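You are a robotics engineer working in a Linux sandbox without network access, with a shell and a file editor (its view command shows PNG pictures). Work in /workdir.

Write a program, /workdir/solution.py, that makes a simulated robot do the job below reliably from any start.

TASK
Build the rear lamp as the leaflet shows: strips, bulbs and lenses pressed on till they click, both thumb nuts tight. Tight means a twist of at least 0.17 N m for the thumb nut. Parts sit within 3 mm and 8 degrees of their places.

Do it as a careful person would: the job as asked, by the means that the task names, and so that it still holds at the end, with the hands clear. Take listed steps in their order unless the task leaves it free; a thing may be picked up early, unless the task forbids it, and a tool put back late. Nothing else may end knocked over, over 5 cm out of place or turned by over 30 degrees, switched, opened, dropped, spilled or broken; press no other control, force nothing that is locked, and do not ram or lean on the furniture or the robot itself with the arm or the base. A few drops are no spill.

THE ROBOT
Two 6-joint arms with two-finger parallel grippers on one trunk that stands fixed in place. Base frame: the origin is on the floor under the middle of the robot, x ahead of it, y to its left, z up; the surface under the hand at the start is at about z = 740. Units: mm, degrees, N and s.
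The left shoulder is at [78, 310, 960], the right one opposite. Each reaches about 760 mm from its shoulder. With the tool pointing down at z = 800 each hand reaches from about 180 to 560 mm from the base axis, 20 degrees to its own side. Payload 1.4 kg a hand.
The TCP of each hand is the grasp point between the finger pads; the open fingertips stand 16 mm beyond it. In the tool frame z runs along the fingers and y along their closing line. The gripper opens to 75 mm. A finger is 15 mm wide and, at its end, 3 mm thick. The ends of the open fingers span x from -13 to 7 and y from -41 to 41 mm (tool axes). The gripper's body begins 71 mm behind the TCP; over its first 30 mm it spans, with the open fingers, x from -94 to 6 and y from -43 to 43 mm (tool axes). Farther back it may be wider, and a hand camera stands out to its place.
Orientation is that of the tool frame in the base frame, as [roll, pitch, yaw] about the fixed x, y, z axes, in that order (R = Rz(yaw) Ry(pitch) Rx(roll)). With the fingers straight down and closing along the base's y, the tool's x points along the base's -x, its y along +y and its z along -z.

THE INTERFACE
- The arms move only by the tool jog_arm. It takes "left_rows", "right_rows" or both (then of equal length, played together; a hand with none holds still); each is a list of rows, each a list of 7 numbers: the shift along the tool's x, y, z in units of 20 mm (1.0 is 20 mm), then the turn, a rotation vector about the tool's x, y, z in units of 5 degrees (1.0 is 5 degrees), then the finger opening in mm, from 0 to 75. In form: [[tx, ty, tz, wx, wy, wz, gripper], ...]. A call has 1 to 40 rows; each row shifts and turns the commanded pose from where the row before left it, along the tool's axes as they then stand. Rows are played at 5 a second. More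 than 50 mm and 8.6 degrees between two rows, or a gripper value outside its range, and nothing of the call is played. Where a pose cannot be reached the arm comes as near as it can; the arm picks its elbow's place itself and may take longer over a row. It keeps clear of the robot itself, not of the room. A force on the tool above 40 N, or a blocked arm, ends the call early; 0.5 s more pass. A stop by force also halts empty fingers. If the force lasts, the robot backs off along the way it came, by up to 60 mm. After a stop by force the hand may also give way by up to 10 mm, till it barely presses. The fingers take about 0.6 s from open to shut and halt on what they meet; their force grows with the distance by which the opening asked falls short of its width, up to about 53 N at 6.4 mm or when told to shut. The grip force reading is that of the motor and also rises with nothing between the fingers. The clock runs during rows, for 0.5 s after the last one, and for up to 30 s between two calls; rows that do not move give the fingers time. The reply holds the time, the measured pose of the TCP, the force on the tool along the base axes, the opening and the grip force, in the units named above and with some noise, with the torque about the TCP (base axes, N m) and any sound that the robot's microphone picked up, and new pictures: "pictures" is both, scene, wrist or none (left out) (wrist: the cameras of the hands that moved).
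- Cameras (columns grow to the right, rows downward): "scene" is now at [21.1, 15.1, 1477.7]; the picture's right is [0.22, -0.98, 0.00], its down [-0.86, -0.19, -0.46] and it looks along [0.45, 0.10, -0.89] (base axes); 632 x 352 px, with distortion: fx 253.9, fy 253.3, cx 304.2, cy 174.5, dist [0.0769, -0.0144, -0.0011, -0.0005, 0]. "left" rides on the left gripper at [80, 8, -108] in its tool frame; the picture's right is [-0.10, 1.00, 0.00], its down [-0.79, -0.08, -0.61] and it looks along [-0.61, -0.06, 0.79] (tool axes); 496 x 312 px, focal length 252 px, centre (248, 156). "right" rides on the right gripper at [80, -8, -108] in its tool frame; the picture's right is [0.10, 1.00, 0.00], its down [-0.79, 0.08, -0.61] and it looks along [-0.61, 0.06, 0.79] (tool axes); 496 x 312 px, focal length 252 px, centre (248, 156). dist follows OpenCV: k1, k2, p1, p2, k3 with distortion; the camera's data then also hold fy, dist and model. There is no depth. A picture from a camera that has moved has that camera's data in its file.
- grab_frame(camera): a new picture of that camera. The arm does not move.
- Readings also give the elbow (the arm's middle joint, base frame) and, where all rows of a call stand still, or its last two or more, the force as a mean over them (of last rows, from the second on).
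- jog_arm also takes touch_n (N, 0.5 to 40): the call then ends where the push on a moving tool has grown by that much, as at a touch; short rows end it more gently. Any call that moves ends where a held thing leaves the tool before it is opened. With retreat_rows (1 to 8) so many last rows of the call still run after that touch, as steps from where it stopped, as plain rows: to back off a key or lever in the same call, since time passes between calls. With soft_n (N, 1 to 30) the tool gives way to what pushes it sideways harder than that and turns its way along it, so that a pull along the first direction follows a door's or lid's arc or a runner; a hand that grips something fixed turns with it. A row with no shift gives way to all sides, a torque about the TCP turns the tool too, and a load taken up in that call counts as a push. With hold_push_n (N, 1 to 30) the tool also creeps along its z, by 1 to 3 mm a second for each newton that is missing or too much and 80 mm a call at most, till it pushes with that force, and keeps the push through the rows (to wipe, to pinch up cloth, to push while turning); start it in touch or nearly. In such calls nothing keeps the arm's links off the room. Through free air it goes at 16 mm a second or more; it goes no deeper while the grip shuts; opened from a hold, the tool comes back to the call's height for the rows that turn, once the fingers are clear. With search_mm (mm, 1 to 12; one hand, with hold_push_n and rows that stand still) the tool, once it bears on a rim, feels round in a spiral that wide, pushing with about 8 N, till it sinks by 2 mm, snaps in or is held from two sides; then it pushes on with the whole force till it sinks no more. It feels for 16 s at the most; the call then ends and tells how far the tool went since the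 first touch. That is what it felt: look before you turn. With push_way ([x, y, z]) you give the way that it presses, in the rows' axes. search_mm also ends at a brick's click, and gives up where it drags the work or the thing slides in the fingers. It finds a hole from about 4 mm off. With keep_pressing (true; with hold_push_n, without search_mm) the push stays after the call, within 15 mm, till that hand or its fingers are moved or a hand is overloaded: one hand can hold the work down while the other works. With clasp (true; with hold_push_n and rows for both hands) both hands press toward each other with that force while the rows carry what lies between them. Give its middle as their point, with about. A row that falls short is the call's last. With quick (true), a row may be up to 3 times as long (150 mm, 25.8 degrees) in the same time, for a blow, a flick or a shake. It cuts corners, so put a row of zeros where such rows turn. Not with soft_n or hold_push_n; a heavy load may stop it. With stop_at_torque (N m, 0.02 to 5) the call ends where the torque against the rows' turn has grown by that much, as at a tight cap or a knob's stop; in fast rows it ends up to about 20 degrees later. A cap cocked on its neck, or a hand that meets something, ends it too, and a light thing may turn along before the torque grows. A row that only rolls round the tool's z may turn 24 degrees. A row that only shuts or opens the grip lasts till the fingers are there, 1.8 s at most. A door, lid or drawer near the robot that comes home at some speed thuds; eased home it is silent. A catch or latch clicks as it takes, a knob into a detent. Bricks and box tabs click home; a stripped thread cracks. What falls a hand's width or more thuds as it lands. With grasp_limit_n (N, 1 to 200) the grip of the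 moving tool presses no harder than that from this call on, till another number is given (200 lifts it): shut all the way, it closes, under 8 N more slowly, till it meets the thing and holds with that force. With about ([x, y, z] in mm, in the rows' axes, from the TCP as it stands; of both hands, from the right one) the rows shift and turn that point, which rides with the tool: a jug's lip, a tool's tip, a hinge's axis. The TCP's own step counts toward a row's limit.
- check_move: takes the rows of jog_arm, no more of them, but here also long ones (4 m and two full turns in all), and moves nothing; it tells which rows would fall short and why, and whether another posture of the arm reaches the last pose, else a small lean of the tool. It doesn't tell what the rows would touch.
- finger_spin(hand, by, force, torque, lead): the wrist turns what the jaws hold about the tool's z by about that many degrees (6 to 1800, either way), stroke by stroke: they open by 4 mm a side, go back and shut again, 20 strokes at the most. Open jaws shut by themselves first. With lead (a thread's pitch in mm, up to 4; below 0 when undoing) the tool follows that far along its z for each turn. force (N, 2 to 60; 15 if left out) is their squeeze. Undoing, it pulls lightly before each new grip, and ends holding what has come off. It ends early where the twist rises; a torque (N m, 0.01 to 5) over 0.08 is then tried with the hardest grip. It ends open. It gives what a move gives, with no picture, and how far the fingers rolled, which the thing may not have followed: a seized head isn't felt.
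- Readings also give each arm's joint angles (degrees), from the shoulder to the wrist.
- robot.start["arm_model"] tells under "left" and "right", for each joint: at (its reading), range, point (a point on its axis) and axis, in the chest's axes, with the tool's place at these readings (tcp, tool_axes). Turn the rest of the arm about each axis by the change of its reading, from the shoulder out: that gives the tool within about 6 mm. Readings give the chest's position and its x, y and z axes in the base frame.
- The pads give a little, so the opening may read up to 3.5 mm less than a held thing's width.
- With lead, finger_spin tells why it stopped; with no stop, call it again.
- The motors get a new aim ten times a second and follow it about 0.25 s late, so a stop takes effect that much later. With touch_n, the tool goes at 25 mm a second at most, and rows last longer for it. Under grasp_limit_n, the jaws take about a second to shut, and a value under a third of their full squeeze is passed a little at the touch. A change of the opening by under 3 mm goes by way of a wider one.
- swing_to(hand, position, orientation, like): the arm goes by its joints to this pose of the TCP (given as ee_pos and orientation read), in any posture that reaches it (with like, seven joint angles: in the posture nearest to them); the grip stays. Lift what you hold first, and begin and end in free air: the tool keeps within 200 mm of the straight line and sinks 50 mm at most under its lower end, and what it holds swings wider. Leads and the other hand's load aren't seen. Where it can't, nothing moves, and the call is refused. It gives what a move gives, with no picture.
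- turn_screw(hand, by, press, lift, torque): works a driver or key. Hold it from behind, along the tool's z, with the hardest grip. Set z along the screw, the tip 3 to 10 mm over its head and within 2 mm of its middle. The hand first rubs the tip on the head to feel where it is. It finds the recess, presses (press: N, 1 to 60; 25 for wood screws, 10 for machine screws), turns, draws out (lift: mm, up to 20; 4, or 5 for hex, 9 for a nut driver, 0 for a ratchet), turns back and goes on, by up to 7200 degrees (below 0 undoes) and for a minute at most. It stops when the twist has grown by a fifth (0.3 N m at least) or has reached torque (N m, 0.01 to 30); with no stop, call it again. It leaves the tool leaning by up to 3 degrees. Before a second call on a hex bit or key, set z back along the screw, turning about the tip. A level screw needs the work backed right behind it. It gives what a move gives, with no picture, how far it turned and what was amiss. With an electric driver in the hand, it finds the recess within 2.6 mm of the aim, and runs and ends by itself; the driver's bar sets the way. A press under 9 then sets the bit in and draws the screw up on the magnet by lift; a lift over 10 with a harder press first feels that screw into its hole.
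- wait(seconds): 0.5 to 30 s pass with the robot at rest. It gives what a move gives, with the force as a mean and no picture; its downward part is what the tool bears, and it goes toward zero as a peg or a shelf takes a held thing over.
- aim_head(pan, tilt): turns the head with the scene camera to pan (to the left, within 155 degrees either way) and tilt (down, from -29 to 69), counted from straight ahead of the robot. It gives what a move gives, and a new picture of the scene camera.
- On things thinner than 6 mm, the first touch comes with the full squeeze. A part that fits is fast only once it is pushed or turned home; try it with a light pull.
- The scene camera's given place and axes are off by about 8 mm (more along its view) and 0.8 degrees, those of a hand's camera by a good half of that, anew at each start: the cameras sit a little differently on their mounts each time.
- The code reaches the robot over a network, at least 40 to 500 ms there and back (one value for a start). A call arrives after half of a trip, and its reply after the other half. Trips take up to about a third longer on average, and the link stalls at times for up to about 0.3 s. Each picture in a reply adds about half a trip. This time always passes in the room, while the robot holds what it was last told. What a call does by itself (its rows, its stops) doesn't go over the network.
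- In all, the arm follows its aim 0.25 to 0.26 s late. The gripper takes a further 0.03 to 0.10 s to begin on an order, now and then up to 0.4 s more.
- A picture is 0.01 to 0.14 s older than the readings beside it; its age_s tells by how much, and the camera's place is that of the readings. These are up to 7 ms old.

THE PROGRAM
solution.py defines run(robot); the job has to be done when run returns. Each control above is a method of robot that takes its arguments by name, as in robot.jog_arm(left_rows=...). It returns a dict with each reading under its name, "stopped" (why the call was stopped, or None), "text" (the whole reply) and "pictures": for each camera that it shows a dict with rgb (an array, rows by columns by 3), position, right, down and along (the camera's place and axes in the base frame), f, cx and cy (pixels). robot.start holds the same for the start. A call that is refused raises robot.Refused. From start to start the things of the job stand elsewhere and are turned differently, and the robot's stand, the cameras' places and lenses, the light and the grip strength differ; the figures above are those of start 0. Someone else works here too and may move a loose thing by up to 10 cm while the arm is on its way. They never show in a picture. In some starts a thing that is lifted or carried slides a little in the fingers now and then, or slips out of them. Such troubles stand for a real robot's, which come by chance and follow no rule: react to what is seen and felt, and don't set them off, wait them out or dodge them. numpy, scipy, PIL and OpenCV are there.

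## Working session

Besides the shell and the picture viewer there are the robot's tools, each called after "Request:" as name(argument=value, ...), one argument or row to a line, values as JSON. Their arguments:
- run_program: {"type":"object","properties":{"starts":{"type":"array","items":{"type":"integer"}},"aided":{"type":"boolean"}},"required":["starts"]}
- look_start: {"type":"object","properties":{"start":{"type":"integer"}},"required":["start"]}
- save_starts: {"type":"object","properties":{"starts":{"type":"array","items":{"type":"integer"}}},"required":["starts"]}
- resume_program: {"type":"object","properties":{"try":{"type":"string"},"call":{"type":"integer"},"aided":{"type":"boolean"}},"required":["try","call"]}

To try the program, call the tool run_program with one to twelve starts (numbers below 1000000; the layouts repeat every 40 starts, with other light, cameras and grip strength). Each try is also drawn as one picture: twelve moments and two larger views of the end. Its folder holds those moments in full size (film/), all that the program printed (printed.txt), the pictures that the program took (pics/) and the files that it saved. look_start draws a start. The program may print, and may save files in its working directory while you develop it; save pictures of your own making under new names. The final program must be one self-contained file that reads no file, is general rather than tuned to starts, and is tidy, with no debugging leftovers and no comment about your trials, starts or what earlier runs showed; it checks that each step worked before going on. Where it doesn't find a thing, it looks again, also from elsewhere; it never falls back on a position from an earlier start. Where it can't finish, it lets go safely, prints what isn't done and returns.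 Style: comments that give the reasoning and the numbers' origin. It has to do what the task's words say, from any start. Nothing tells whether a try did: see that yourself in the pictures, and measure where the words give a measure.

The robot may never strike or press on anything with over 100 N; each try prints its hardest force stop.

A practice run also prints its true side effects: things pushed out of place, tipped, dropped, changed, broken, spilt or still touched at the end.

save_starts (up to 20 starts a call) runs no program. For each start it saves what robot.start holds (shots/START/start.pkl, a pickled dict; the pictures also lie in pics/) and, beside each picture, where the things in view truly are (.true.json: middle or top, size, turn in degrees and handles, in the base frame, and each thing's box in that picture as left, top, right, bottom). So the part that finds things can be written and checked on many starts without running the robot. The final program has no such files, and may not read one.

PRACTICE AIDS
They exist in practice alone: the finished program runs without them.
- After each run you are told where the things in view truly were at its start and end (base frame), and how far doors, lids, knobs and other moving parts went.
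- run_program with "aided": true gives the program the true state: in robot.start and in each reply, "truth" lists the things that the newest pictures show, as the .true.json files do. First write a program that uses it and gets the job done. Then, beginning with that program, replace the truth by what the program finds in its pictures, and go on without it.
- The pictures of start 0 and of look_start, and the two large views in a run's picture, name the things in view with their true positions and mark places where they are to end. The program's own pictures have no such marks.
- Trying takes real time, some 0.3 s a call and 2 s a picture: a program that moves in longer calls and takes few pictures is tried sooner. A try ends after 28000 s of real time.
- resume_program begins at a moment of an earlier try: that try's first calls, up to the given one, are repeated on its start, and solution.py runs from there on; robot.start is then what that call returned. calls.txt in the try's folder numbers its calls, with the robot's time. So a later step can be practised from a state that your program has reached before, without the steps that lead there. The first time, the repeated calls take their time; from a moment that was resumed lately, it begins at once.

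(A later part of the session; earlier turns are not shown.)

```bash
cd /workdir; cat src/70_handling*
```

```text
# ---------------------------------------------------------------- handling parts

FLEX = .15      # mm by which a newton bends the arm without showing in its readings


def seen_from(T, frame, sigmas):
    """The covariance of a pose T that errs by these amounts along and about the axes of frame."""
    A = slopes(lambda d: gap(T, frame @ step(d) @ inv(frame) @ T), 6)
    return A @ np.diag(np.square(sigmas)) @ A.T


class Handling:
    def rest(self, thing, on, T, covariance):
        thing.on, thing.T = on, T
        self.world.filter.fade(thing.slots, np.zeros(6))
        self.world.filter.loosen(thing.slots, covariance)

    def look(self, arm, part):
        """Takes in a picture: the lamp, which tells where the hand is, then the part. Returns if it showed."""
        view, world = arm.view(), self.world
        world.locate(view)
        for thing in world.mounted("bezel", "lens"):
            if thing is not part:
                world.observe(view, thing, world.unhidden(view, thing), least=.7)
        if part.on is not arm:
            return world.observe(view, part, world.unhidden(view, part), least=.45,
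                                 moved=None if part.on else np.diag(np.square([4, 4, 1, 1, 1, 4])))
        sliding = seen_from(part.T, PINCH, [1, .1, 1, .2, 2.5, 1])      # all that the pads leave free
        world.filter.loosen(part.slots, .12 ** 2 * sliding)
        return world.observe(view, part, view.inner, least=.45, moved=4 ** 2 * sliding)

    def take_turn(self, arm):
        if norm(arm.other.q - arm.other.aim(arm.other.home)) > 10:
            arm.other.travel(arm.other.home)

    def watch(self, arm, part, hold, opening):
        """Looks at a part on the way to it: someone may have moved it, or put something beside it."""
        world, view, before = self.world, arm.view(), part.pose
        seen = part in world.scan(view)
        if part in world.things and not seen:   # from low down only its outline can be judged
            seen = world.observe(view, part, world.unhidden(view, part), least=.45)
        if part not in world.things or apart(before, part.pose) > 15:
            raise Trouble(f"the {part} isn't where it was")
        if Planner(world, [arm], part).effort(arm, part.pose, hold, opening, 3, -1) == np.inf:
            raise Trouble(f"the fingers have no room at the {part}")
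        return seen

    def grasp(self, arm, part, hold, opening, squeeze):
        """Shuts the fingers on a part; hold is the tool's pose in the part's frame."""
        kind, tool = KINDS[part.kind], part.pose @ hold
        part.failures.append((arm.name, hold))      # till it has worked
        self.take_turn(arm)
        looks = [backed(hold, 60), backed(hold, kind.straddle(hold) + 4)]
        if lean(hold) < 148:    # from a slanting hand the camera doesn't look down
            above = tool_pose(tool[:3, 3] + 140 * UP - 50 * along(heading(tool[:3, 2])), heading(tool[:3, 2]), 15)
            looks.insert(0, inv(part.pose) @ above)
        seen = []
        for T in looks:
            (arm.line if T is looks[-1] else arm.travel)(arm.near(part.pose @ T), opening, look=True)
            seen.append(self.watch(arm, part, hold, opening))
        if not any(seen[-2:]):
            part.belief -= 1
            raise Trouble(f"the {part} doesn't show clearly")
        arm.line(part.pose @ hold, mm=8, still=2)
        trace("at grip", gap(part.pose @ hold, arm.pose))
        if norm(gap(part.pose @ hold, arm.pose)[:3]) > 4:
            raise Trouble(f"the fingers don't get to the {part}")
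        arm.play([], 0, still=2, grasp_limit_n=squeeze)
        if abs(arm.opening - kind.width + 1) > 4.5:
            self.world.filter.loosen(part.slots, np.diag([25, 25, 0, 0, 0, 25]))
            raise Trouble(f"the fingers missed the {part}")
        part.failures.pop()

    def carry(self, arm, part, T, hold):
        """Counts a part, which lay at T as the jaws shut, as being in the hand."""
        upright = inv(arm.pose) @ pose((T @ hold @ PINCH)[:3, 3], (0, 0, heading(arm.pose[:3, 1]) - 90))
        T = inv(arm.pose) @ T
        T[1, 3] -= put(T @ hold, PINCH[:3, 3])[1]       # the jaws centre it
        arm.held, part.misses = part, []
        self.rest(part, arm, T, seen_from(T, upright, [1.5, .3, .6, .3, 1, 1.2]))

    def pick(self, arm, part, hold):
        kind = KINDS[part.kind]
        self.grasp(arm, part, hold, kind.open, kind.squeeze)
        self.carry(arm, part, part.pose, hold)
        tool = raised(arm.pose, 13)     # straight up first: a bulb may stand in the rack
        arm.line(arm.near(tool), mm=7)
        arm.line(arm.near(backed(raised(tool, 10), 12)), mm=12)

    def drag(self, arm, part, hold, gripped, goal):
        """Slides a part along the table, barely lifted. The jaws turn it to the pose gripped as they shut."""
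        start = part.pose
        self.grasp(arm, part, hold, Planner(self.world, [arm], part).wide, 25)
        self.carry(arm, part, part.pose @ inv(start) @ gripped, inv(gripped) @ start @ hold)
        goal = shifted(part.pose, (goal - gripped)[:3, 3] * (1, 1, 0))
        arm.line(raised(part.pose, 2) @ inv(part.T))
        arm.line(raised(goal, 2) @ inv(part.T), mm=8)
        arm.line(raised(goal, 5) @ inv(part.T))
        self.land(arm, goal, 5, 5)

    def let_go(self, arm, on, T, sigmas):
        """Opens the fingers a little, so that they brush nothing, and draws them back."""
        part = arm.held
        kind, tool = KINDS[part.kind], arm.pose
        straddle = kind.straddle(inv(part.T))
        arm.play([], kind.width + 8, still=3)
        arm.held = None
        self.rest(part, on, T, np.diag(np.square(sigmas)))
        arm.line(backed(tool, straddle), mm=10)
        arm.line(arm.near(backed(tool, 50)), look=True)
        if on and part.kind == "cup":       # it mirrors the housing, and can't be made out on it
            return self.world.locate(arm.view())
        return self.look(arm, part)

    def height(self, arm, T):
        """How high the held part is above pose T."""
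        return arm.held.pose[2, 3] - T[2, 3] + FLEX * arm.push

    def lower(self, arm, T, height, clear, caught, firm):
        """Lowers the held part towards pose T from this height above it, feeling its way.

        The arm is a spring of about 2 N/mm, so short steps keep the push small. It ends at
        a click, or at a push of firm; at a light touch, while the part is higher than caught.
        """
        part, before, lead, friction = arm.held, self.link.caught, np.zeros(3), None
        while height > -8 - firm / 1.5:
            height -= 3
            arm.line(shifted(T, lead + height * UP) @ inv(part.T), mm=1.6, still=3, touching=True)
            trace("lower", height, gap(T, part.pose), arm.push)
            friction = np.clip(arm.push, 0, 4) if friction is None else friction
            if self.link.caught > before or arm.push - friction > (firm if self.height(arm, T) < caught else 4):
                return
            if height > clear:      # friction also leaves the tool a little beside its command
                lead[:2] = np.clip(lead[:2] + .8 * (T - part.pose)[:2, 3], -2, 2)

    def ease(self, arm):
        """Takes the push off, where the tool is."""
        arm.play([arm.aim(raised(arm.pose, .3))], still=1, touching=True)

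    def land(self, arm, T, height, doubt):
        """Stands the held part on the table at T, from this height above it, and lets go."""
        part = arm.held
        self.lower(arm, T, height, 3, 4, 2.5)
        self.ease(arm)
        here = pose((*part.pose[:2, 3], T[2, 3]), (0, 0, heading(part.pose[:3, 0])))
        self.let_go(arm, None, here, [doubt, doubt, .3, .15, .15, 1.5 * doubt])

    def set_down(self, arm, T):
        part = arm.held
        arm.travel(raised(T, 20) @ inv(part.T), look=True)
        self.look(arm, part)
        arm.line(raised(T, 7) @ inv(part.T), mm=8)
        self.land(arm, T, 7, 2)

    def blade_views(self, arm):
        """Tool poses from which the camera sees a held bulb's blade against the bare, dark deck."""
        deck = put(self.world.housing.T, (0, FRAMES[0][1] + 7, DECK))
        blade = put(arm.held.T, (0, 0, 5))
        ray = (blade - arm.mount[:3, 3]) / norm(blade - arm.mount[:3, 3])
        room, views = Room(self.world, arm, alone=True), []
        for behind, yaw, tilt in grid((30, 45, 65), range(0, 360, 30), (0, 15, 30)):
            T = tool_pose((0, 0, 0), yaw, tilt)
            T = shifted(T, deck - put(T, blade + behind * ray))
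            if arm.slack(T) > 4 and room.clearance(arm.aim(T)) > 8:
                views.append((behind / 30 + abs(arm.aim(T)[5]) / 60 + tilt / 30, yaw, T))
        views.sort(key=lambda view: view[0])
        return list({yaw: next(T for _, other, T in views if other == yaw) for _, yaw, _ in views}.values())

    def find_blade(self, arm):
        """Finds which way the blade of the held bulb points. Returns whether that worked."""
        world, bulb = self.world, arm.held
        shape = SHAPES["bladed", bulb.colour]
        for T in self.blade_views(arm)[:3]:
            arm.travel(T, look=True)
            self.look(arm, bulb)
            view = arm.view()
            world.filter.loosen(bulb.slots, np.diag([.1, .1, .1, .3, .3, 25]))
            M, slots, A = world.link(view, bulb)
            fits = {}
            for turn in range(-90, 90, 10):
                R = np.kron(np.eye(2), rot((0, 0, turn)))
                N, prior = M @ spin(turn), R.T @ world.filter.spread(slots, A) @ R
                fits[turn] = view.fit(shape, N, prior, view.inner, least=3,
                                      start=view.sweep(shape, N, prior, view.inner)[0])
            shares = [fit[2] for fit in fits.values()]
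            turn = max(fits, key=lambda turn: fits[turn][2])
            trace("blade", turn, np.array(shares), fits[turn][0])
            if max(shares) > max(np.median(shares) + .1, .5):
                turn += fits[turn][0][5]
                bulb.T, bulb.round, bulb.shape = bulb.T @ spin(turn), False, shape
                world.filter.turn(bulb.slots, spin(turn))
                world.observe(view, bulb, view.inner)
                bulb.shape = SHAPES["bulb", bulb.colour]
                return True
        return False

    def next_try(self, arm, T):
        """Where near pose T the held part most likely goes in, given where it hasn't.

        Pictures leave its place in doubt by about 2 mm along the camera's view and 1.2 mm
        otherwise; the chamfers make up for a good 1 mm.
        """
        part = arm.held
        turn = KINDS[part.kind].turn
        axes = pose(T[:3, 3], (0, 0, heading(arm.pose[:3, 1]) - 90))
        offsets = grid(np.arange(-16, 17), np.arange(-10, 11), np.arange(-12, 13) if turn else [0]) * .4
        odds = -.5 * ((offsets / (2, 1.2, 1.2)) ** 2).sum(1)
        for weight, tool in part.misses:
            P = self.world.housing.T @ tool @ part.T
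            miss = [*put(inv(axes), P[:3, 3])[:2], turn and wrap(heading(P[:3, 0]) - heading(T[:3, 0]), 180) / turn]
            odds -= weight * np.exp(-.5 * ((offsets - miss) ** 2).sum(1))
        x, y, twist = offsets[odds.argmax()]
        trace("try", x, y, twist * turn)
        return shifted(T, axes[:3, :3] @ (x, y, 0)) @ spin(twist * turn)

    def regrip(self, arm, higher):
        part, T = arm.held, arm.held.pose
        self.ease(arm)
        arm.play([], KINDS[part.kind].width + 6, still=2, touching=True)
        arm.line(raised(arm.pose, higher), touching=True)
        arm.play([], 0, still=2, touching=True)
        part.T = inv(arm.pose) @ T

    def press(self, arm, T):
        """Lowers the held part into a seat at T. Returns whether it went down, and whether it is fast there."""
        part, before = arm.held, self.link.caught
        kind = KINDS[part.kind]
        self.lower(arm, T, kind.clear + 7, kind.clear, kind.caught, kind.firm)
        tips = put(inv(T) @ arm.pose, (0, 0, 16))[2] + FLEX * arm.push
        if part.kind == "strip" and self.link.caught <= before and tips < 7.5:
            self.regrip(arm, 3.5)       # the fingertips may stand on the frame
            self.lower(arm, T, part.pose[2, 3] - T[2, 3] + 3, np.inf, np.inf, kind.firm)
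        clicked = self.link.caught > before and self.height(arm, T) < kind.caught + 3
        down = self.height(arm, T) < kind.caught and apart(part.pose, T) < 5
        return down or clicked, clicked if kind.clicks else down

    def insert(self, arm, seat):
        """Tries the held part in its seat, given in the housing's frame, and lets go of it if it is fast.

        Sliding it round in search of the way in would drag the housing along, so it is lifted
        between tries. Returns whether it went all the way down.
        """
        part, housing = arm.held, self.world.housing
        kind = KINDS[part.kind]
        part.misses = [(weight * .4, tool) for weight, tool in part.misses]     # a new look is worth more
        arm.travel(arm.near(raised(housing.T @ seat, max(kind.clear, 20) + 22) @ inv(part.T)), look=True)
        self.look(arm, part)
        arm.line(raised(housing.T @ seat, kind.clear + 8) @ inv(part.T), mm=10, look=True)
        self.look(arm, part)
        compare(self, part, seat)
        for _ in range(5):
            T = self.next_try(arm, housing.T @ seat)
            arm.line(raised(T, kind.clear + 7) @ inv(part.T))
            down, fast = self.press(arm, T)
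            trace("pressed", down, fast, self.height(arm, T))
            height = self.height(arm, T)
            part.misses += [(3, inv(housing.T) @ arm.pose)] * (not down)
            self.ease(arm)
            # Pushing may shift the housing, and the part in the fingers.
            self.world.filter.loosen(housing.slots, np.diag(np.square([.4, .4, 0, 0, 0, .12])))
            if fast:
                self.let_go(arm, housing, pose(seat[:3, 3], (0, 0, heading(seat[:3, 0]))), [.5, .5, .3, .3, .3, .3])
                trace("seated", gap(seat, part.T))
                return True
            self.world.filter.loosen(part.slots, seen_from(part.T, PINCH, [.4, .05, .4, .1, 1.2, .5]))
            arm.line(raised(arm.pose, kind.clear + 7 - height), mm=4, touching=True)
            if down:
                return True
        return False

    def poke(self, part):
        """Presses on a mounted part with the shut fingertips, till a click or 12 N."""
        planner, top = Planner(self.world, self.arms, part), (0, 0, KINDS[part.kind].top)
        holds = [(backed(tool_pose(top, turn, tilt), 16), tilt) for turn in range(0, 360, 30) for tilt in (0, 10, 20)]
        effort, arm, hold = min(((planner.effort(arm, part.pose, hold, 0, 25) + tilt / 10, arm, hold)
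                                 for hold, tilt in holds for arm in self.arms), key=lambda way: way[0])
        if effort == np.inf:
            return
        self.take_turn(arm)
        arm.travel(raised(part.pose @ hold, 25), 0, look=True)
        self.look(arm, part)
        T, before = part.pose @ hold, self.link.caught
        arm.line(raised(T, 2), mm=8, still=3)
        for height in range(0, -16, -2):
            arm.line(raised(T, height), mm=1.1, still=3, touching=True)
            if self.link.caught > before or arm.push > 12:
                break
        trace("poked", str(part), self.link.caught - before, arm.push)
        arm.line(raised(T, 25), mm=5, touching=True)

    def uncover(self, part):
        """Gets a part that no grip can lift within reach: by sliding it, or by clearing away what is in the way."""
        world = self.world
        way = Planner(world, self.arms, part).drag()
        if way:
            trace("plan", str(part), way[0].name, "drag", 180 - lean(way[1]), part.pose[:3, 3], way[3][:3, 3])
            return self.drag(way[0], part, *way[1:])
        others = [thing for thing in world.loose() if thing is not part and thing.kind in KINDS]
        others = sorted(others, key=lambda thing: distance(thing, part.pose[None, :3, 3])[0])[:5]
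        for count in range(1, len(others) + 1):
            planner = Planner(world, self.arms, part, others[:count])
            if planner.holds(part.pose) or planner.drag():
                other = others[count - 1]
                planner = Planner(world, self.arms, other)
                arm, hold, T = planner.relay(planner.holds(other.pose), world.housing.T,
                                             lambda T: apart(T, part.pose) > 200)
                trace("plan", str(other), arm.name, "aside", other.pose[:3, 3], T[:3, 3])
                self.pick(arm, other, hold)
                return self.set_down(arm, T)
        raise Trouble(f"the {part} is out of the hands' reach")

    def bring(self, part, seat):
        """Gets a part into a hand that can take it to its seat; returns the arm and the seat's best turn."""
        world = self.world
        for _ in range(8):
            goal, direct = world.housing.T @ seat, True
            if not part.on:
                planner = Planner(world, self.arms, part)
                ways = planner.holds(part.pose)
                if not ways:
                    self.uncover(part)
                    continue
                arm, hold, direct = planner.first_grip(ways, goal)
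                trace("plan", str(part), arm.name, "direct" if direct else "relay", 180 - lean(hold), part.pose[:3, 3])
                self.pick(arm, part, hold)
            arm = part.on
            if direct and part.kind == "bulb" and not self.find_blade(arm):
                raise Trouble("the bulb's blade can't be made out")
            planner, goal = Planner(world, self.arms, part), world.housing.T @ seat
            effort, T = planner.placing(arm, inv(part.T), alike(part, goal), planner.kind.clear + 5, -1)
            if direct and effort < np.inf:
                return arm, inv(world.housing.T) @ T
            self.set_down(arm, planner.regripping(arm, goal))
        raise Trouble(f"no grip on the {part} suits its seat")
```

```bash
cd /workdir; cat src/50_world.py src/55_room.py src/60_arm.py
```

```text
def well_seen(camera, places, reach):
    """Whether places lie within reach of a camera, and more than 36 degrees below it."""
    ray = camera[:3, 3] - places
    return (norm(ray, axis=-1) < reach) & (ray[..., 2] > .6 * norm(ray, axis=-1))


def distance(thing, points, filled=False):
    """How far points are from a thing; filled counts its bores as solid."""
    solids = np.array(thing.shape.solids)
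    solids[:, 7] -= 1e3 * filled
    return depth(points, np.tile(thing.pose, (len(solids), 1, 1)), solids).min(0)


def overlap(a, b):
    """Whether two things would take up the same room. A bulb may stand in the bezel or the rack."""
    if {a.kind, b.kind} == {"rack", "bulb"} and abs(a.pose[2, 3] - b.pose[2, 3]) > 3:
        return False
    for one, other in ((a, b), (b, a)):
        points = put(other.pose, np.vstack([skin(other), np.zeros(3)]))
        points[:, 2] = one.pose[2, 3] + 3
        if distance(one, points, one.kind != "bezel").min() < -2.5:
            return True
    return False


def hides(other, thing):
    """Whether one thing may hide another. Parts stand out over the bezel; a lens covers what is in it."""
    if other.kind == "bezel" and (thing.kind == "bulb" or other.on and thing.kind in ("lens", "nut")):
        return False
    return other is not thing.on and not (thing.kind == "lens" and apart(other.pose, thing.pose) < 8)


class World:
    """The things on the table, and how pictures correct them."""
    STANDING = np.array([15, 15, .3, .15, .15, 6])     # a thing just found: it stands on the table

    def __init__(self):
        self.filter = Filter()
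        self.things = []
        self.table = self.leaflet = self.housing = None
        self.last_seen = {}     # where a part of each sort went missing

    def add(self, kind, colour, T):
        thing = Thing(kind, colour, T)
        self.filter.add(thing, self.STANDING)
        self.things.append(thing)
        return thing

    def develop(self, view, eye):
        """Works out a new picture's colour classes."""
        view.eye = eye
        if self.table:
            patches = [put(self.table.T, grid((x, x + 100), (y, y + 100), [0]) * .97)
                       for x in range(-650, 650, 100) for y in range(-350, 350, 100)]
        else:       # most of what lies in front of the left arm is table
            patches = [grid((220, 550), (-100, 600), [TABLE])]
        bare = np.zeros_like(view.free)
        view.paint(bare, [put(inv(eye.camera(view)), patch) for patch in patches], 1, 0)
        eye.tone = view.find_tints(bare * self.unhidden(view, None, [self.leaflet]) > 0, eye.tone)

    def unhidden(self, view, thing, others=None):
        """The pixels that neither the gripper nor another thing takes up."""
        free = view.free.copy()
        camera = inv(view.eye.camera(view))
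        for other in self.things if others is None else others:
            if other and other is not thing and (not thing or hides(other, thing)):
                view.paint(free, [put(camera @ other.pose, lump) for lump in other.shape.lumps], 0, 1)
        free[:2] = free[-2:] = free[:, :2] = free[:, -2:] = 0
        return free

    def search(self, view, shape, T, radius, spacing, turns, free):
        """Where near pose T the colours fit a shape best: score, pose. Round shapes have no turns."""
        steps = np.arange(-(radius // spacing), radius // spacing + 1) * spacing
        shifts = grid(steps, steps, [0])
        shifts = shifts[norm(shifts, axis=1) <= radius]
        yaws = [None] if turns is None else [np.full(len(shifts), heading(T[:3, 0]) + turn) for turn in turns]
        scores = np.array([view.match(shape, view.eye.camera(view), T[:3, 3] + shifts, yaw, free) for yaw in yaws])
        turns = np.array([0] if turns is None else turns)
        near = abs(turns - turns[scores.max(1).argmax()]) < 20
        turn, shift = np.nonzero((scores > scores.max() - .02) & near[:, None])     # the middle of the peak
        return scores.max(), shifted(T, shifts[shift].mean(0)) @ spin(turns[turn].mean())

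    def link(self, view, thing):
        """A thing's pose in the camera's frame, the unknowns it depends on, and how it does."""
        eye = view.eye
        if thing.on is eye:
            return inv(eye.mount) @ thing.T, thing.slots, np.eye(6)
        T = thing.pose
        M = inv(eye.camera(view)) @ T
        slots = [eye.slots, thing.slots]
        A = [slopes(lambda d: gap(M, inv(eye.camera(view, d)) @ T), len(eye.slots)), np.eye(6)]
        if thing.on is self.housing:
            slots.append(self.housing.slots)
            A.append(slopes(lambda d: gap(thing.T, step(d) @ thing.T), 6))
        return M, np.concatenate(slots), np.hstack(A)

    def doubt(self, view, thing):
        """By how much a thing may lie off where a picture is expected to show it."""
        return np.sqrt(np.diag(self.filter.spread(*self.link(view, thing)[1:])))

    def measure(self, view, thing, M, prior, free, start):
        """Fits a thing's outline: the step to it, its covariance, and the share found (0 if it can't be)."""
        x, near = np.zeros(6), prior
        if start is not None:
            x = gap(thing.pose, start)
            near = np.linalg.inv(np.linalg.inv(prior) + np.diag([.1, .1, .1, 0, 0, .2]))
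        further, rest = view.sweep(thing.shape, M @ step(x), near, free)
        reaches = [*np.round(np.clip(2.5 * rest, 3, 14) * .68 ** np.arange(5)).clip(2), 2]
        x, posterior, share, count = view.fit(thing.shape, M, prior, free, reaches, start=x + further,
                                              worth=60 if thing.kind in ("housing", "bezel") else 20)
        surprise = np.sqrt(x @ np.linalg.solve(prior, x))
        trace("observe", view, thing, x, share, count, surprise)
        return x, posterior, share * (surprise < 7)

    def observe(self, view, thing, free, start=None, least=.55, moved=None):
        """Corrects the filter by a thing's outline, if at least this share of it is found.

        start is a pose near which the colours have shown it. moved is the covariance of a move
        that it may have made; that is only believed if the outline fits clearly better so.
        """
        M, slots, A = self.link(view, thing)
        prior = self.filter.spread(slots, A) + np.diag(np.square([.1, .1, .1, .05, .05, .05]))
        x, posterior, share = self.measure(view, thing, M, prior, free, start)
        if moved is not None and share < .7:
            other = self.measure(view, thing, M, prior + moved, free, start)
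            if other[2] > max(share + .25, .65):
                (x, posterior, share), prior = other, prior + moved
                self.filter.loosen(thing.slots, moved)
        if share >= least:
            self.filter.update(slots, A, prior, x, posterior)
        return share >= least

    def recognise(self, view, kind, colour, T, radius, swing, free, strict=1.):
        """Looks for a part near pose T by its colours, then by its outline.

        Returns the pose if both fit well enough, else None, and the colours' share of enough.
        """
        shape, (tints, edges) = SHAPES[kind, colour], EVIDENT[kind, colour][1:]
        turns = None if kind in ROUND else np.arange(-swing, swing + 1, 1.5)
        score, T = self.search(view, shape, T, radius, 1.5, turns, free)
        if score < strict * tints:
            return None, score / tints
        M, prior = inv(view.eye.camera(view)) @ T, np.diag(np.square([3, 3, 2, .3, .3, 2]))
        x, _, share, _ = view.fit(shape, M, prior, free, (4, 3, 2, 2), start=view.sweep(shape, M, prior, free)[0])
        trace("recognise", kind, colour, T[:2, 3], score, share)
        return T @ step(x) if share > strict * edges else None, score / tints

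    def shown(self, view, shape, T, free):
        """The share of a shape that a picture shows, from near enough and steeply enough above."""
        camera = view.eye.camera(view)
        at = view.pixels(put(inv(camera) @ T, np.vstack([points for points, _ in shape.probes])))
        return (view.sample(free, at) > 0).mean() * well_seen(camera, T[:3, 3], view.eye.RANGE)

    def verify(self, view, thing):
        """Checks that a loose thing is where it was; one that is plainly gone is forgotten."""
        free = self.unhidden(view, thing)
        shown = self.shown(view, thing.shape, thing.T, free)
        if shown < .3:
            return False
        doubt = self.doubt(view, thing)
        T, score = self.recognise(view, thing.kind, thing.colour, thing.T, min(3 * doubt[:2].max() + 3, 30),
                                  1.5 * round(min(2 * doubt[5], 9)), free, .85)
        found = T is not None and self.observe(view, thing, free, T, least=.4)
        if found:
            thing.belief = min(thing.belief + 1, 4)
        elif shown > .6 or score < .4:
            thing.belief -= 4 if score < .6 and thing.kind != "rack" else .5    # the rack is table-coloured
        if thing.belief <= 0:
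            trace("forget", str(thing), thing.T[:2, 3], shown, score)
            self.lose(thing)
        return found

    def lose(self, thing):
        self.things.remove(thing)
        self.last_seen[thing.kind, thing.colour] = (*thing.pose[:2, 3], TABLE)

    def loose(self):
        return [thing for thing in self.things if (thing.kind, thing.colour) in EVIDENT and not thing.on]

    def mounted(self, *kinds):
        return [thing for thing in self.things if thing.on is self.housing and thing.kind in kinds]

    def count(self, kind, colour):
        return sum((thing.kind, thing.colour) == (kind, colour) for thing in self.things)

    def discover(self, view, kind, colour):
        """Finds more parts of one sort. Each takes the place of smaller ones, as they may be bits of it."""
        shape, camera, sorts = SHAPES[kind, colour], view.eye.camera(view), list(EVIDENT)
        smaller = [thing for thing in self.loose() if sorts.index((thing.kind, thing.colour)) > sorts.index((kind, colour))]
        free = self.unhidden(view, None, [thing for thing in self.things if thing not in smaller
                                          and (thing.kind, kind) != ("bezel", "bulb")])
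        spacing = 3 if kind in ROUND else 6
        places = put(self.table.T, grid(*(np.arange(-half, half, spacing) for half in TABLE_HALF), [0]))
        places = places[well_seen(camera, places, view.eye.RANGE)]
        # Only where a few of a shape's own points show the right colours is the whole of it tried.
        points, weights = shape.probes[0]
        tint = free * sum(weight * view.tints[name] for name, weight in weights.items())
        tint = cv2.dilate(tint, np.ones((9, 9))) if kind == "cup" else tint
        places = places[view.sample(tint, view.pixels(put(inv(camera), places + points[:, 2].mean() * UP))) > .3]
        for rack in self.things:
            if (rack.kind, kind) == ("rack", "bulb"):
                places[:, 2] += 6 * (distance(rack, places + 3 * UP) < 0)
        yaws = [0] if kind in ROUND else np.arange(0, 180, 10 if kind == "strip" else 5)
        scores = np.array([view.match(shape, camera, places, None if kind in ROUND else np.full(len(places), yaw), free)
                           for yaw in yaws]) if len(places) else np.zeros((1, 0))
        best = scores.max(0)
        while best.max(initial=0) > .8 * EVIDENT[kind, colour][1]:
            guess = Thing(kind, colour, pose(places[best.argmax()], (0, 0, yaws[scores[:, best.argmax()].argmax()])))
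            best[distance(guess, places + 3 * UP, True) < (9 if kind in ROUND else 30)] = 0
            if self.shown(view, shape, guess.T, free) < .65:
                continue
            guess.T = self.recognise(view, kind, colour, guess.T, 6, 7.5, free)[0]
            if guess.T is None:
                continue
            in_the_way = [thing for thing in self.things if thing is not self.table and overlap(thing, guess)]
            if all(thing in smaller for thing in in_the_way):
                self.things = [thing for thing in self.things if thing not in in_the_way]
                thing = self.add(kind, colour, pose((*guess.T[:2, 3], round((guess.T[2, 3] - TABLE) / 6) * 6 + TABLE),
                                                    (0, 0, heading(guess.T[:3, 0]))))
                thing.belief = 1
                self.observe(view, thing, free, least=.4)
                trace("discover", str(thing), thing.T[:3, 3], [str(t) for t in in_the_way])

    def locate(self, view):
        """Takes in the housing; if it isn't where it was, it is sought within 11 cm."""
        housing = self.housing
        free = self.unhidden(view, housing)
        if self.observe(view, housing, free):
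            return True
        free = self.unhidden(view, housing, [thing for thing in self.things if thing.on is not housing])
        if self.shown(view, housing.shape, housing.T, free) < .25:
            return False
        score, T = self.search(view, housing.shape, housing.T, 110, 6, range(-30, 31, 5), free)
        score, T = self.search(view, housing.shape, T, 8, 2, range(-4, 5), free)
        before, housing.T = housing.T, T
        M, prior = self.link(view, housing)[0], np.diag(np.square([4, 4, 2, .3, .3, 2]))
        free = self.unhidden(view, housing)
        x, _, share, count = view.fit(housing.shape, M, prior, free, (5, 3, 2, 2), 60,
                                      start=view.sweep(housing.shape, M, prior, free)[0])
        trace("relocate", score, share, count, gap(before, T @ step(x)))
        if score < .5 or share < .75 or count < 40:
            housing.T = before
            return False
        housing.T = pose((*(T @ step(x))[:2, 3], before[2, 3]), (0, 0, heading((T @ step(x))[:3, 0])))
        self.filter.loosen(housing.slots, np.diag(np.square([4, 4, 0, 0, 0, 2])))
        return self.observe(view, housing, free)

    def scan(self, view, thorough=False):
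        """Takes in all that a picture shows of the housing and the loose things; returns those seen."""
        self.locate(view)
        seen = [thing for thing in sorted(self.loose(), key=lambda thing: -thing.belief) if self.verify(view, thing)]
        for (kind, colour), (number, _, _) in EVIDENT.items():
            if thorough or self.count(kind, colour) < number:
                self.discover(view, kind, colour)
        return seen


# ---------------------------------------------------------------- keeping clear

def depth(points, frames, solids):
    """Distance from each point to each solid, which stands in its own frame: (solid, point)."""
    local = (points - frames[:, None, :3, 3]) @ frames[:, :3, :3] - solids[:, None, :3]
    out = abs(local) - solids[:, None, 3:6]
    flat = norm(np.maximum(out[..., :2], 0), axis=2) + np.minimum(out[..., :2].max(2), 0)
    side = np.maximum(flat - solids[:, 6:7], solids[:, 7:8] - flat)
    return np.hypot(np.maximum(side, 0), np.maximum(out[..., 2], 0)) + np.minimum(np.maximum(side, out[..., 2]), 0)


def balls(points, radius):
    return np.c_[points, np.full(len(points), radius)]


def gripper_balls(opening):
    """Balls that cover the fingers, the gripper's body, the wrist and the camera (tool frame)."""
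    finger = []
    for z, far, thickness in ((16, -4.4, 2.6), (9, -10.6, 3.8), (1.5, -17.3, 5.1), (-12, -29.6, 7.4),
                              (-25, -41.5, 13), (-40, -52, 19)):
        finger += [(x, opening / 2 + y, z) for x in (6.5, 0, far / 2) for y in (0, thickness)]
        finger.append((far, opening / 2 + 1, z))
    side = np.vstack([balls(finger, 0), balls(grid((-48, -27, -6), [opening / 2 + 13], [-64]), 16),
                      balls(grid((-78, -44, -10), (12, 36), [-87]), 20)])
    return np.vstack([side, side * (1, -1, 1, 1), balls([(-44, 0, -120), (-44, 0, -160)], 40),
                      balls([(25, 0, -104), (55, 0, -112)], 16), balls(grid([87], (-18, 0, 18), [-118]), 12),
                      balls(grid([70], (-12, 12), [-124]), 18)])


def link_balls(frames):
    """Balls that cover forearm and upper arm."""
    shoulder_joint, elbow, wrist, centre = (f[:3, 3] for f in frames[:4])
    return balls([centre, *np.linspace(wrist, elbow, 6), *np.linspace(elbow, shoulder_joint, 6)[1:3]], 52)


def guard_room(sign, q):
    """How far the robot is from refusing these joint readings for being too near to itself.

    It keeps balls around hand and forearm off its plate and the arm's foot. Their sizes are
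    fitted to the answers of check_move. The fit errs by up to 9 mm, so the last 10 count half.
    """
    frames = chain(sign, q)
    hand = np.array([(-14, 28, -31, 43), (-14, -28, -31, 43), (-57, 42, -81, 47), (-57, -42, -81, 47),
                     (80, 0, -137, 24), (-51, 0, -134, 41)], float)
    points = np.vstack([put(frames[4], hand[:, :3]), link_balls(frames)[:7, :3]])
    solids = np.array([solid(825, 867, (148, 419)), solid(880, 1001, radius=47, at=shoulder(sign)[:2])])
    plate, foot = depth(points, np.tile(np.eye(4), (2, 1, 1)), solids) - [*hand[:, 3], 67, *[32] * 6]
    least = min(plate.min(), foot[:len(hand)].min())
    return max(least / 2, least - 5)


def skin(thing):
    """Points on a thing's outside, in its own frame."""
    return np.vstack([circle(radius, z + h * side, 8, (x, y)) if radius else
                      grid(x + a * np.linspace(-1, 1, 5), (y - b, y + b), [z + h * side])
                      for x, y, z, a, b, h, radius, _ in thing.shape.solids for side in (-1, 1)])


class Room:
    """The obstacles for one arm, as things stand."""

    def __init__(self, world, arm, but=(), alone=False):
        self.arm = arm
        placed = [(thing.pose, s) for thing in sorted(world.things, key=lambda t: t is not world.table)
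                  if thing.on is not arm and thing not in but for s in thing.shape.solids]
        placed.append((np.eye(4), solid(TABLE + 60, 867, (110, 300))))      # what bears the plate
        placed.append((np.eye(4), solid(TABLE, 1500, radius=60)))       # the head's mast
        for x, y, z, r in arm.other.balls(arm.other.aim(arm.other.home) if alone else arm.other.q):
            if r > 20:
                placed.append((np.eye(4), solid(z - r, z + r, radius=r + 10, at=(x, y))))
        self.frames, self.solids = (np.array(column) for column in zip(*placed))
        self.foot = np.eye(4)[None], np.array([solid(TABLE, 1010, radius=62, at=shoulder(arm.sign)[:2])])
        self.plate = np.eye(4)[None], np.array([solid(825, 890, PLATE.max(0)[:2])])

    def clearance(self, q, opening=None, empty=False):
        """The least distance from the arm at these joint readings, with its load, to anything."""
        body = self.arm.balls(q, opening, empty)
        hand, thin = body[9:], body[body[:, 3] == 0]    # the robot's own guard knows nothing of a load
        return min((depth(body[:, :3], self.frames, self.solids) - body[:, 3]).min(),
                   (depth(hand[:, :3], *self.foot) - hand[:, 3]).min(),
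                   depth(thin[:, :3], *self.plate).min(), guard_room(self.arm.sign, q))

    def lifted(self, T, height, pull):
        """Joint readings for a pose raised to a height, and drawn in by pull or as far as need be."""
        inwards = along(heading(shoulder(self.arm.sign) - T[:3, 3]))
        return self.arm.aim(self.arm.near(shifted(T, inwards * pull + UP * max(height - T[2, 3], 0))))

    def route(self, goal, opening, margin=18):
        """Joint readings that lead to the goal: straight if that is clear, else over the top."""
        arm, best = self.arm, (-np.inf, None)
        start = arm.q
        margin = min(margin, *(self.clearance(q, opening) - 2 for q in (start, goal)))
        detours = [None] + [(h, pull) for pull in (0, 70, -70, 160) for h in (830, 860, 900, 950, 1020, 1100)]
        for detour in detours:
            vias = [self.lifted(arm.true(q), *detour) for q in (start, goal)] if detour else []
            stops = [start, *vias, goal]
            path = [q for a, b in zip(stops, stops[1:]) for q in between(arm.sign, a, b, 15, 5)]
            least = np.inf
            for q in path:
                least = min(least, self.clearance(q, opening))
                if least < best[0]:
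                    break
            if least >= margin:
                return stops[1:]
            best = max(best, (least, stops[1:]), key=lambda b: b[0])
        if best[0] < min(margin, 4):
            raise Trouble("no clear way for the arm")
        return best[1]


# ---------------------------------------------------------------- the arms

class Trouble(Exception):
    """A step didn't work out."""


def between(sign, a, b, mm, degrees):
    """Joint angles from a (left out) to b, so that the tool moves by no more than this each time."""
    count = 1
    while True:
        path = np.linspace(a, b, count + 1)
        poses = [forward(sign, q) for q in path]
        steps = np.array([gap(A, B) for A, B in zip(poses, poses[1:])])
        over = max(norm(steps[:, :3], axis=1).max() / mm, norm(steps[:, 3:], axis=1).max() / degrees)
        if over <= 1:
            return list(path[1:])
        count = max(count + 1, int(count * over))


class Link:
    """The robot and its latest reply."""

    def __init__(self, robot):
        self.robot, self.reply = robot, robot.start
        self.caught = 0     # how many parts sit in their catches, by the clicks and pops heard

    def call(self, name, **arguments):
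        try:
            self.reply = getattr(self.robot, name)(**arguments)
        except self.robot.Refused as refusal:
            raise Trouble(f"the robot refused a call: {refusal}") from refusal
        self.caught += self.reply["text"].count("snap") - self.reply["text"].count("pop")
        return self.reply


class Arm(Hand):
    """Moves one arm. Poses are true ones; joint angles are as they read."""

    def __init__(self, name, link, world):
        super().__init__(name)
        self.link, self.world = link, world
        self.other = self.held = None
        self.home = self.polar(85, 220, 980) if self.sign > 0 else self.polar(0, 260, 1190, 0, 60)
        self.asked = 75.            # the opening last asked for
        self.sent = self.last_look = self.q     # sent: the joint readings last commanded
        world.filter.add(self, self.SIGMAS)

    def reading(self, what):
        return self.link.reply[f"{self.name}_{what}"]

    @property
    def q(self):
        roll, pitch, yaw = self.reading("orientation")
        return joints(self.sign, pose(self.reading("ee_pos"),
                                      rot((0, 0, yaw)) @ rot((0, pitch, 0)) @ rot((roll, 0, 0))))

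    @property
    def pose(self):
        return self.true(self.q)

    @property
    def opening(self):
        return self.reading("opening")

    @property
    def push(self):
        """How hard the tool bears down; to be read after rows that stand still."""
        return self.link.reply.get(f"{self.name}_mean force", self.reading("force"))[2]

    def polar(self, azimuth, radius, z, turn=0, tilt=0):
        """A tool pose given from the arm's foot."""
        return tool_pose((*(shoulder(self.sign) + radius * along(azimuth))[:2], z), azimuth + turn, tilt)

    def near(self, T):
        """A pose, drawn in towards the arm's foot or pushed out as far as is needed to reach it."""
        inwards = along(heading(shoulder(self.sign) - T[:3, 3]))
        for by in sorted(range(-200, 200, 4), key=abs):
            moved = shifted(T, by * inwards)
            if self.slack(moved) > 1 and guard_room(self.sign, self.aim(moved)) > 1.5:
                return moved
        return T

    def balls(self, q, opening=None, empty=False):
        """Balls that cover the arm and what it holds."""
        hand = gripper_balls(self.opening if opening is None else opening)
        if self.held and not empty:
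            hand = np.vstack([hand, balls(put(self.held.T, skin(self.held)), 0)])
        T = self.true(q)
        hand[:, :3] = put(T, hand[:, :3])
        return np.vstack([link_balls(chain(self.sign, joints(self.sign, T))), hand])

    def play(self, path, opening=None, still=0, look=False, touching=False, **how):
        """Moves through joint readings, a row each. Returns whether nothing cut that short."""
        self.asked = self.asked if opening is None else float(np.clip(opening, 0, 75))
        stops = [self.sent, *path]
        poses = [forward(self.sign, q) for q in stops]
        steps = [gap(A, B) for A, B in zip(poses, poses[1:])] + [np.zeros(6)] * max(still, look)
        rows = [[*map(float, x / (20, 20, 20, 5, 5, 5)), self.asked] for x in steps]
        for first in range(0, len(rows), 40):
            shown = {"pictures": "wrist"} if look and first + 40 >= len(rows) else {}
            reply = self.link.call("jog_arm", **{f"{self.name}_rows": rows[first:first + 40]}, **shown, **how)
            cut_short = reply["stopped"] or "out of reach" in reply["text"]
            if cut_short:
                self.sent = self.q
            if self.held and not self.asked:
                self.check_grip(cut_short)
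            if cut_short:
                return False
        self.sent = stops[-1]
        if path and not touching:
            # Rows are relative, and the command can't be read. In free air the tool rests
            # within about 1 mm of it, so the readings keep its estimate from drifting.
            off = norm(gap(poses[-1], forward(self.sign, self.q))[:3])
            self.sent = self.sent + (self.q - self.sent) * np.clip(off / 3 - .3, .3, .9)
        return True

    def check_grip(self, wait):
        """Notices a part that has slipped out: the fingers have shut further."""
        if wait:
            self.link.call("wait", seconds=.6)
        if self.opening < KINDS[self.held.kind].width - 6:
            part, self.sent = self.held, self.q
            self.world.lose(part)
            self.held = None
            raise Trouble(f"the {part} slipped out of the fingers")

    def line(self, T, opening=None, mm=20, degrees=6, **how):
        """Moves the tool straight to a pose."""
        start = self.true(self.sent)
        x = gap(start, T)
        count = int(max(norm(x[:3]) / mm, norm(x[3:]) / degrees)) + 1
        return self.play([self.aim(start @ step(x * (i + 1) / count)) for i in range(count)], opening, **how)

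    def travel(self, T, opening=None, look=False):
        """Moves to a pose through free air."""
        wide = self.opening if self.held or opening is None else max(opening, self.opening)
        stops = [self.sent, *Room(self.world, self).route(self.aim(T), wide)]
        mm = 30 if self.held else 45
        path = [q for a, b in zip(stops, stops[1:]) for q in between(self.sign, a, b, mm, 8)]
        if not self.play(path, opening, look=look):
            raise Trouble(f"the {self.name} arm was stopped on its way")

    def view(self):
        """The picture of the latest reply, or a new one."""
        if self.name not in self.link.reply["pictures"]:
            self.play([], look=True)
        view = View(self.link.reply["pictures"][self.name])
        view.joints, view.opening = self.q, self.opening
        fingers = finger_shape(view.opening, self.mount[:3, 3])
        view.inner = np.pad(view.free[2:-2, 2:-2], 2)   # the fingers hide nothing that lies between them
        view.paint(view.free, [put(inv(self.mount), lump) for lump in fingers.lumps], 0, 2)
        view.paint(view.inner, [put(inv(self.mount), fingers.lumps[-1])], 0, 2)
        other = [PLATE, *arm_lumps(self.other.sign, self.other.q)]
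        view.paint(view.free, [put(inv(self.camera(view)), lump) for lump in other], 0, 4)
        # The play of a joint is new once it has moved by a few degrees.
        keep = .95 * np.exp(-abs(view.joints - self.last_look) / 4)
        self.world.filter.fade(self.slots[15:], self.PLAY, keep)
        self.error[15:] *= keep
        self.last_look = view.joints
        self.world.develop(view, self)
        return view
```

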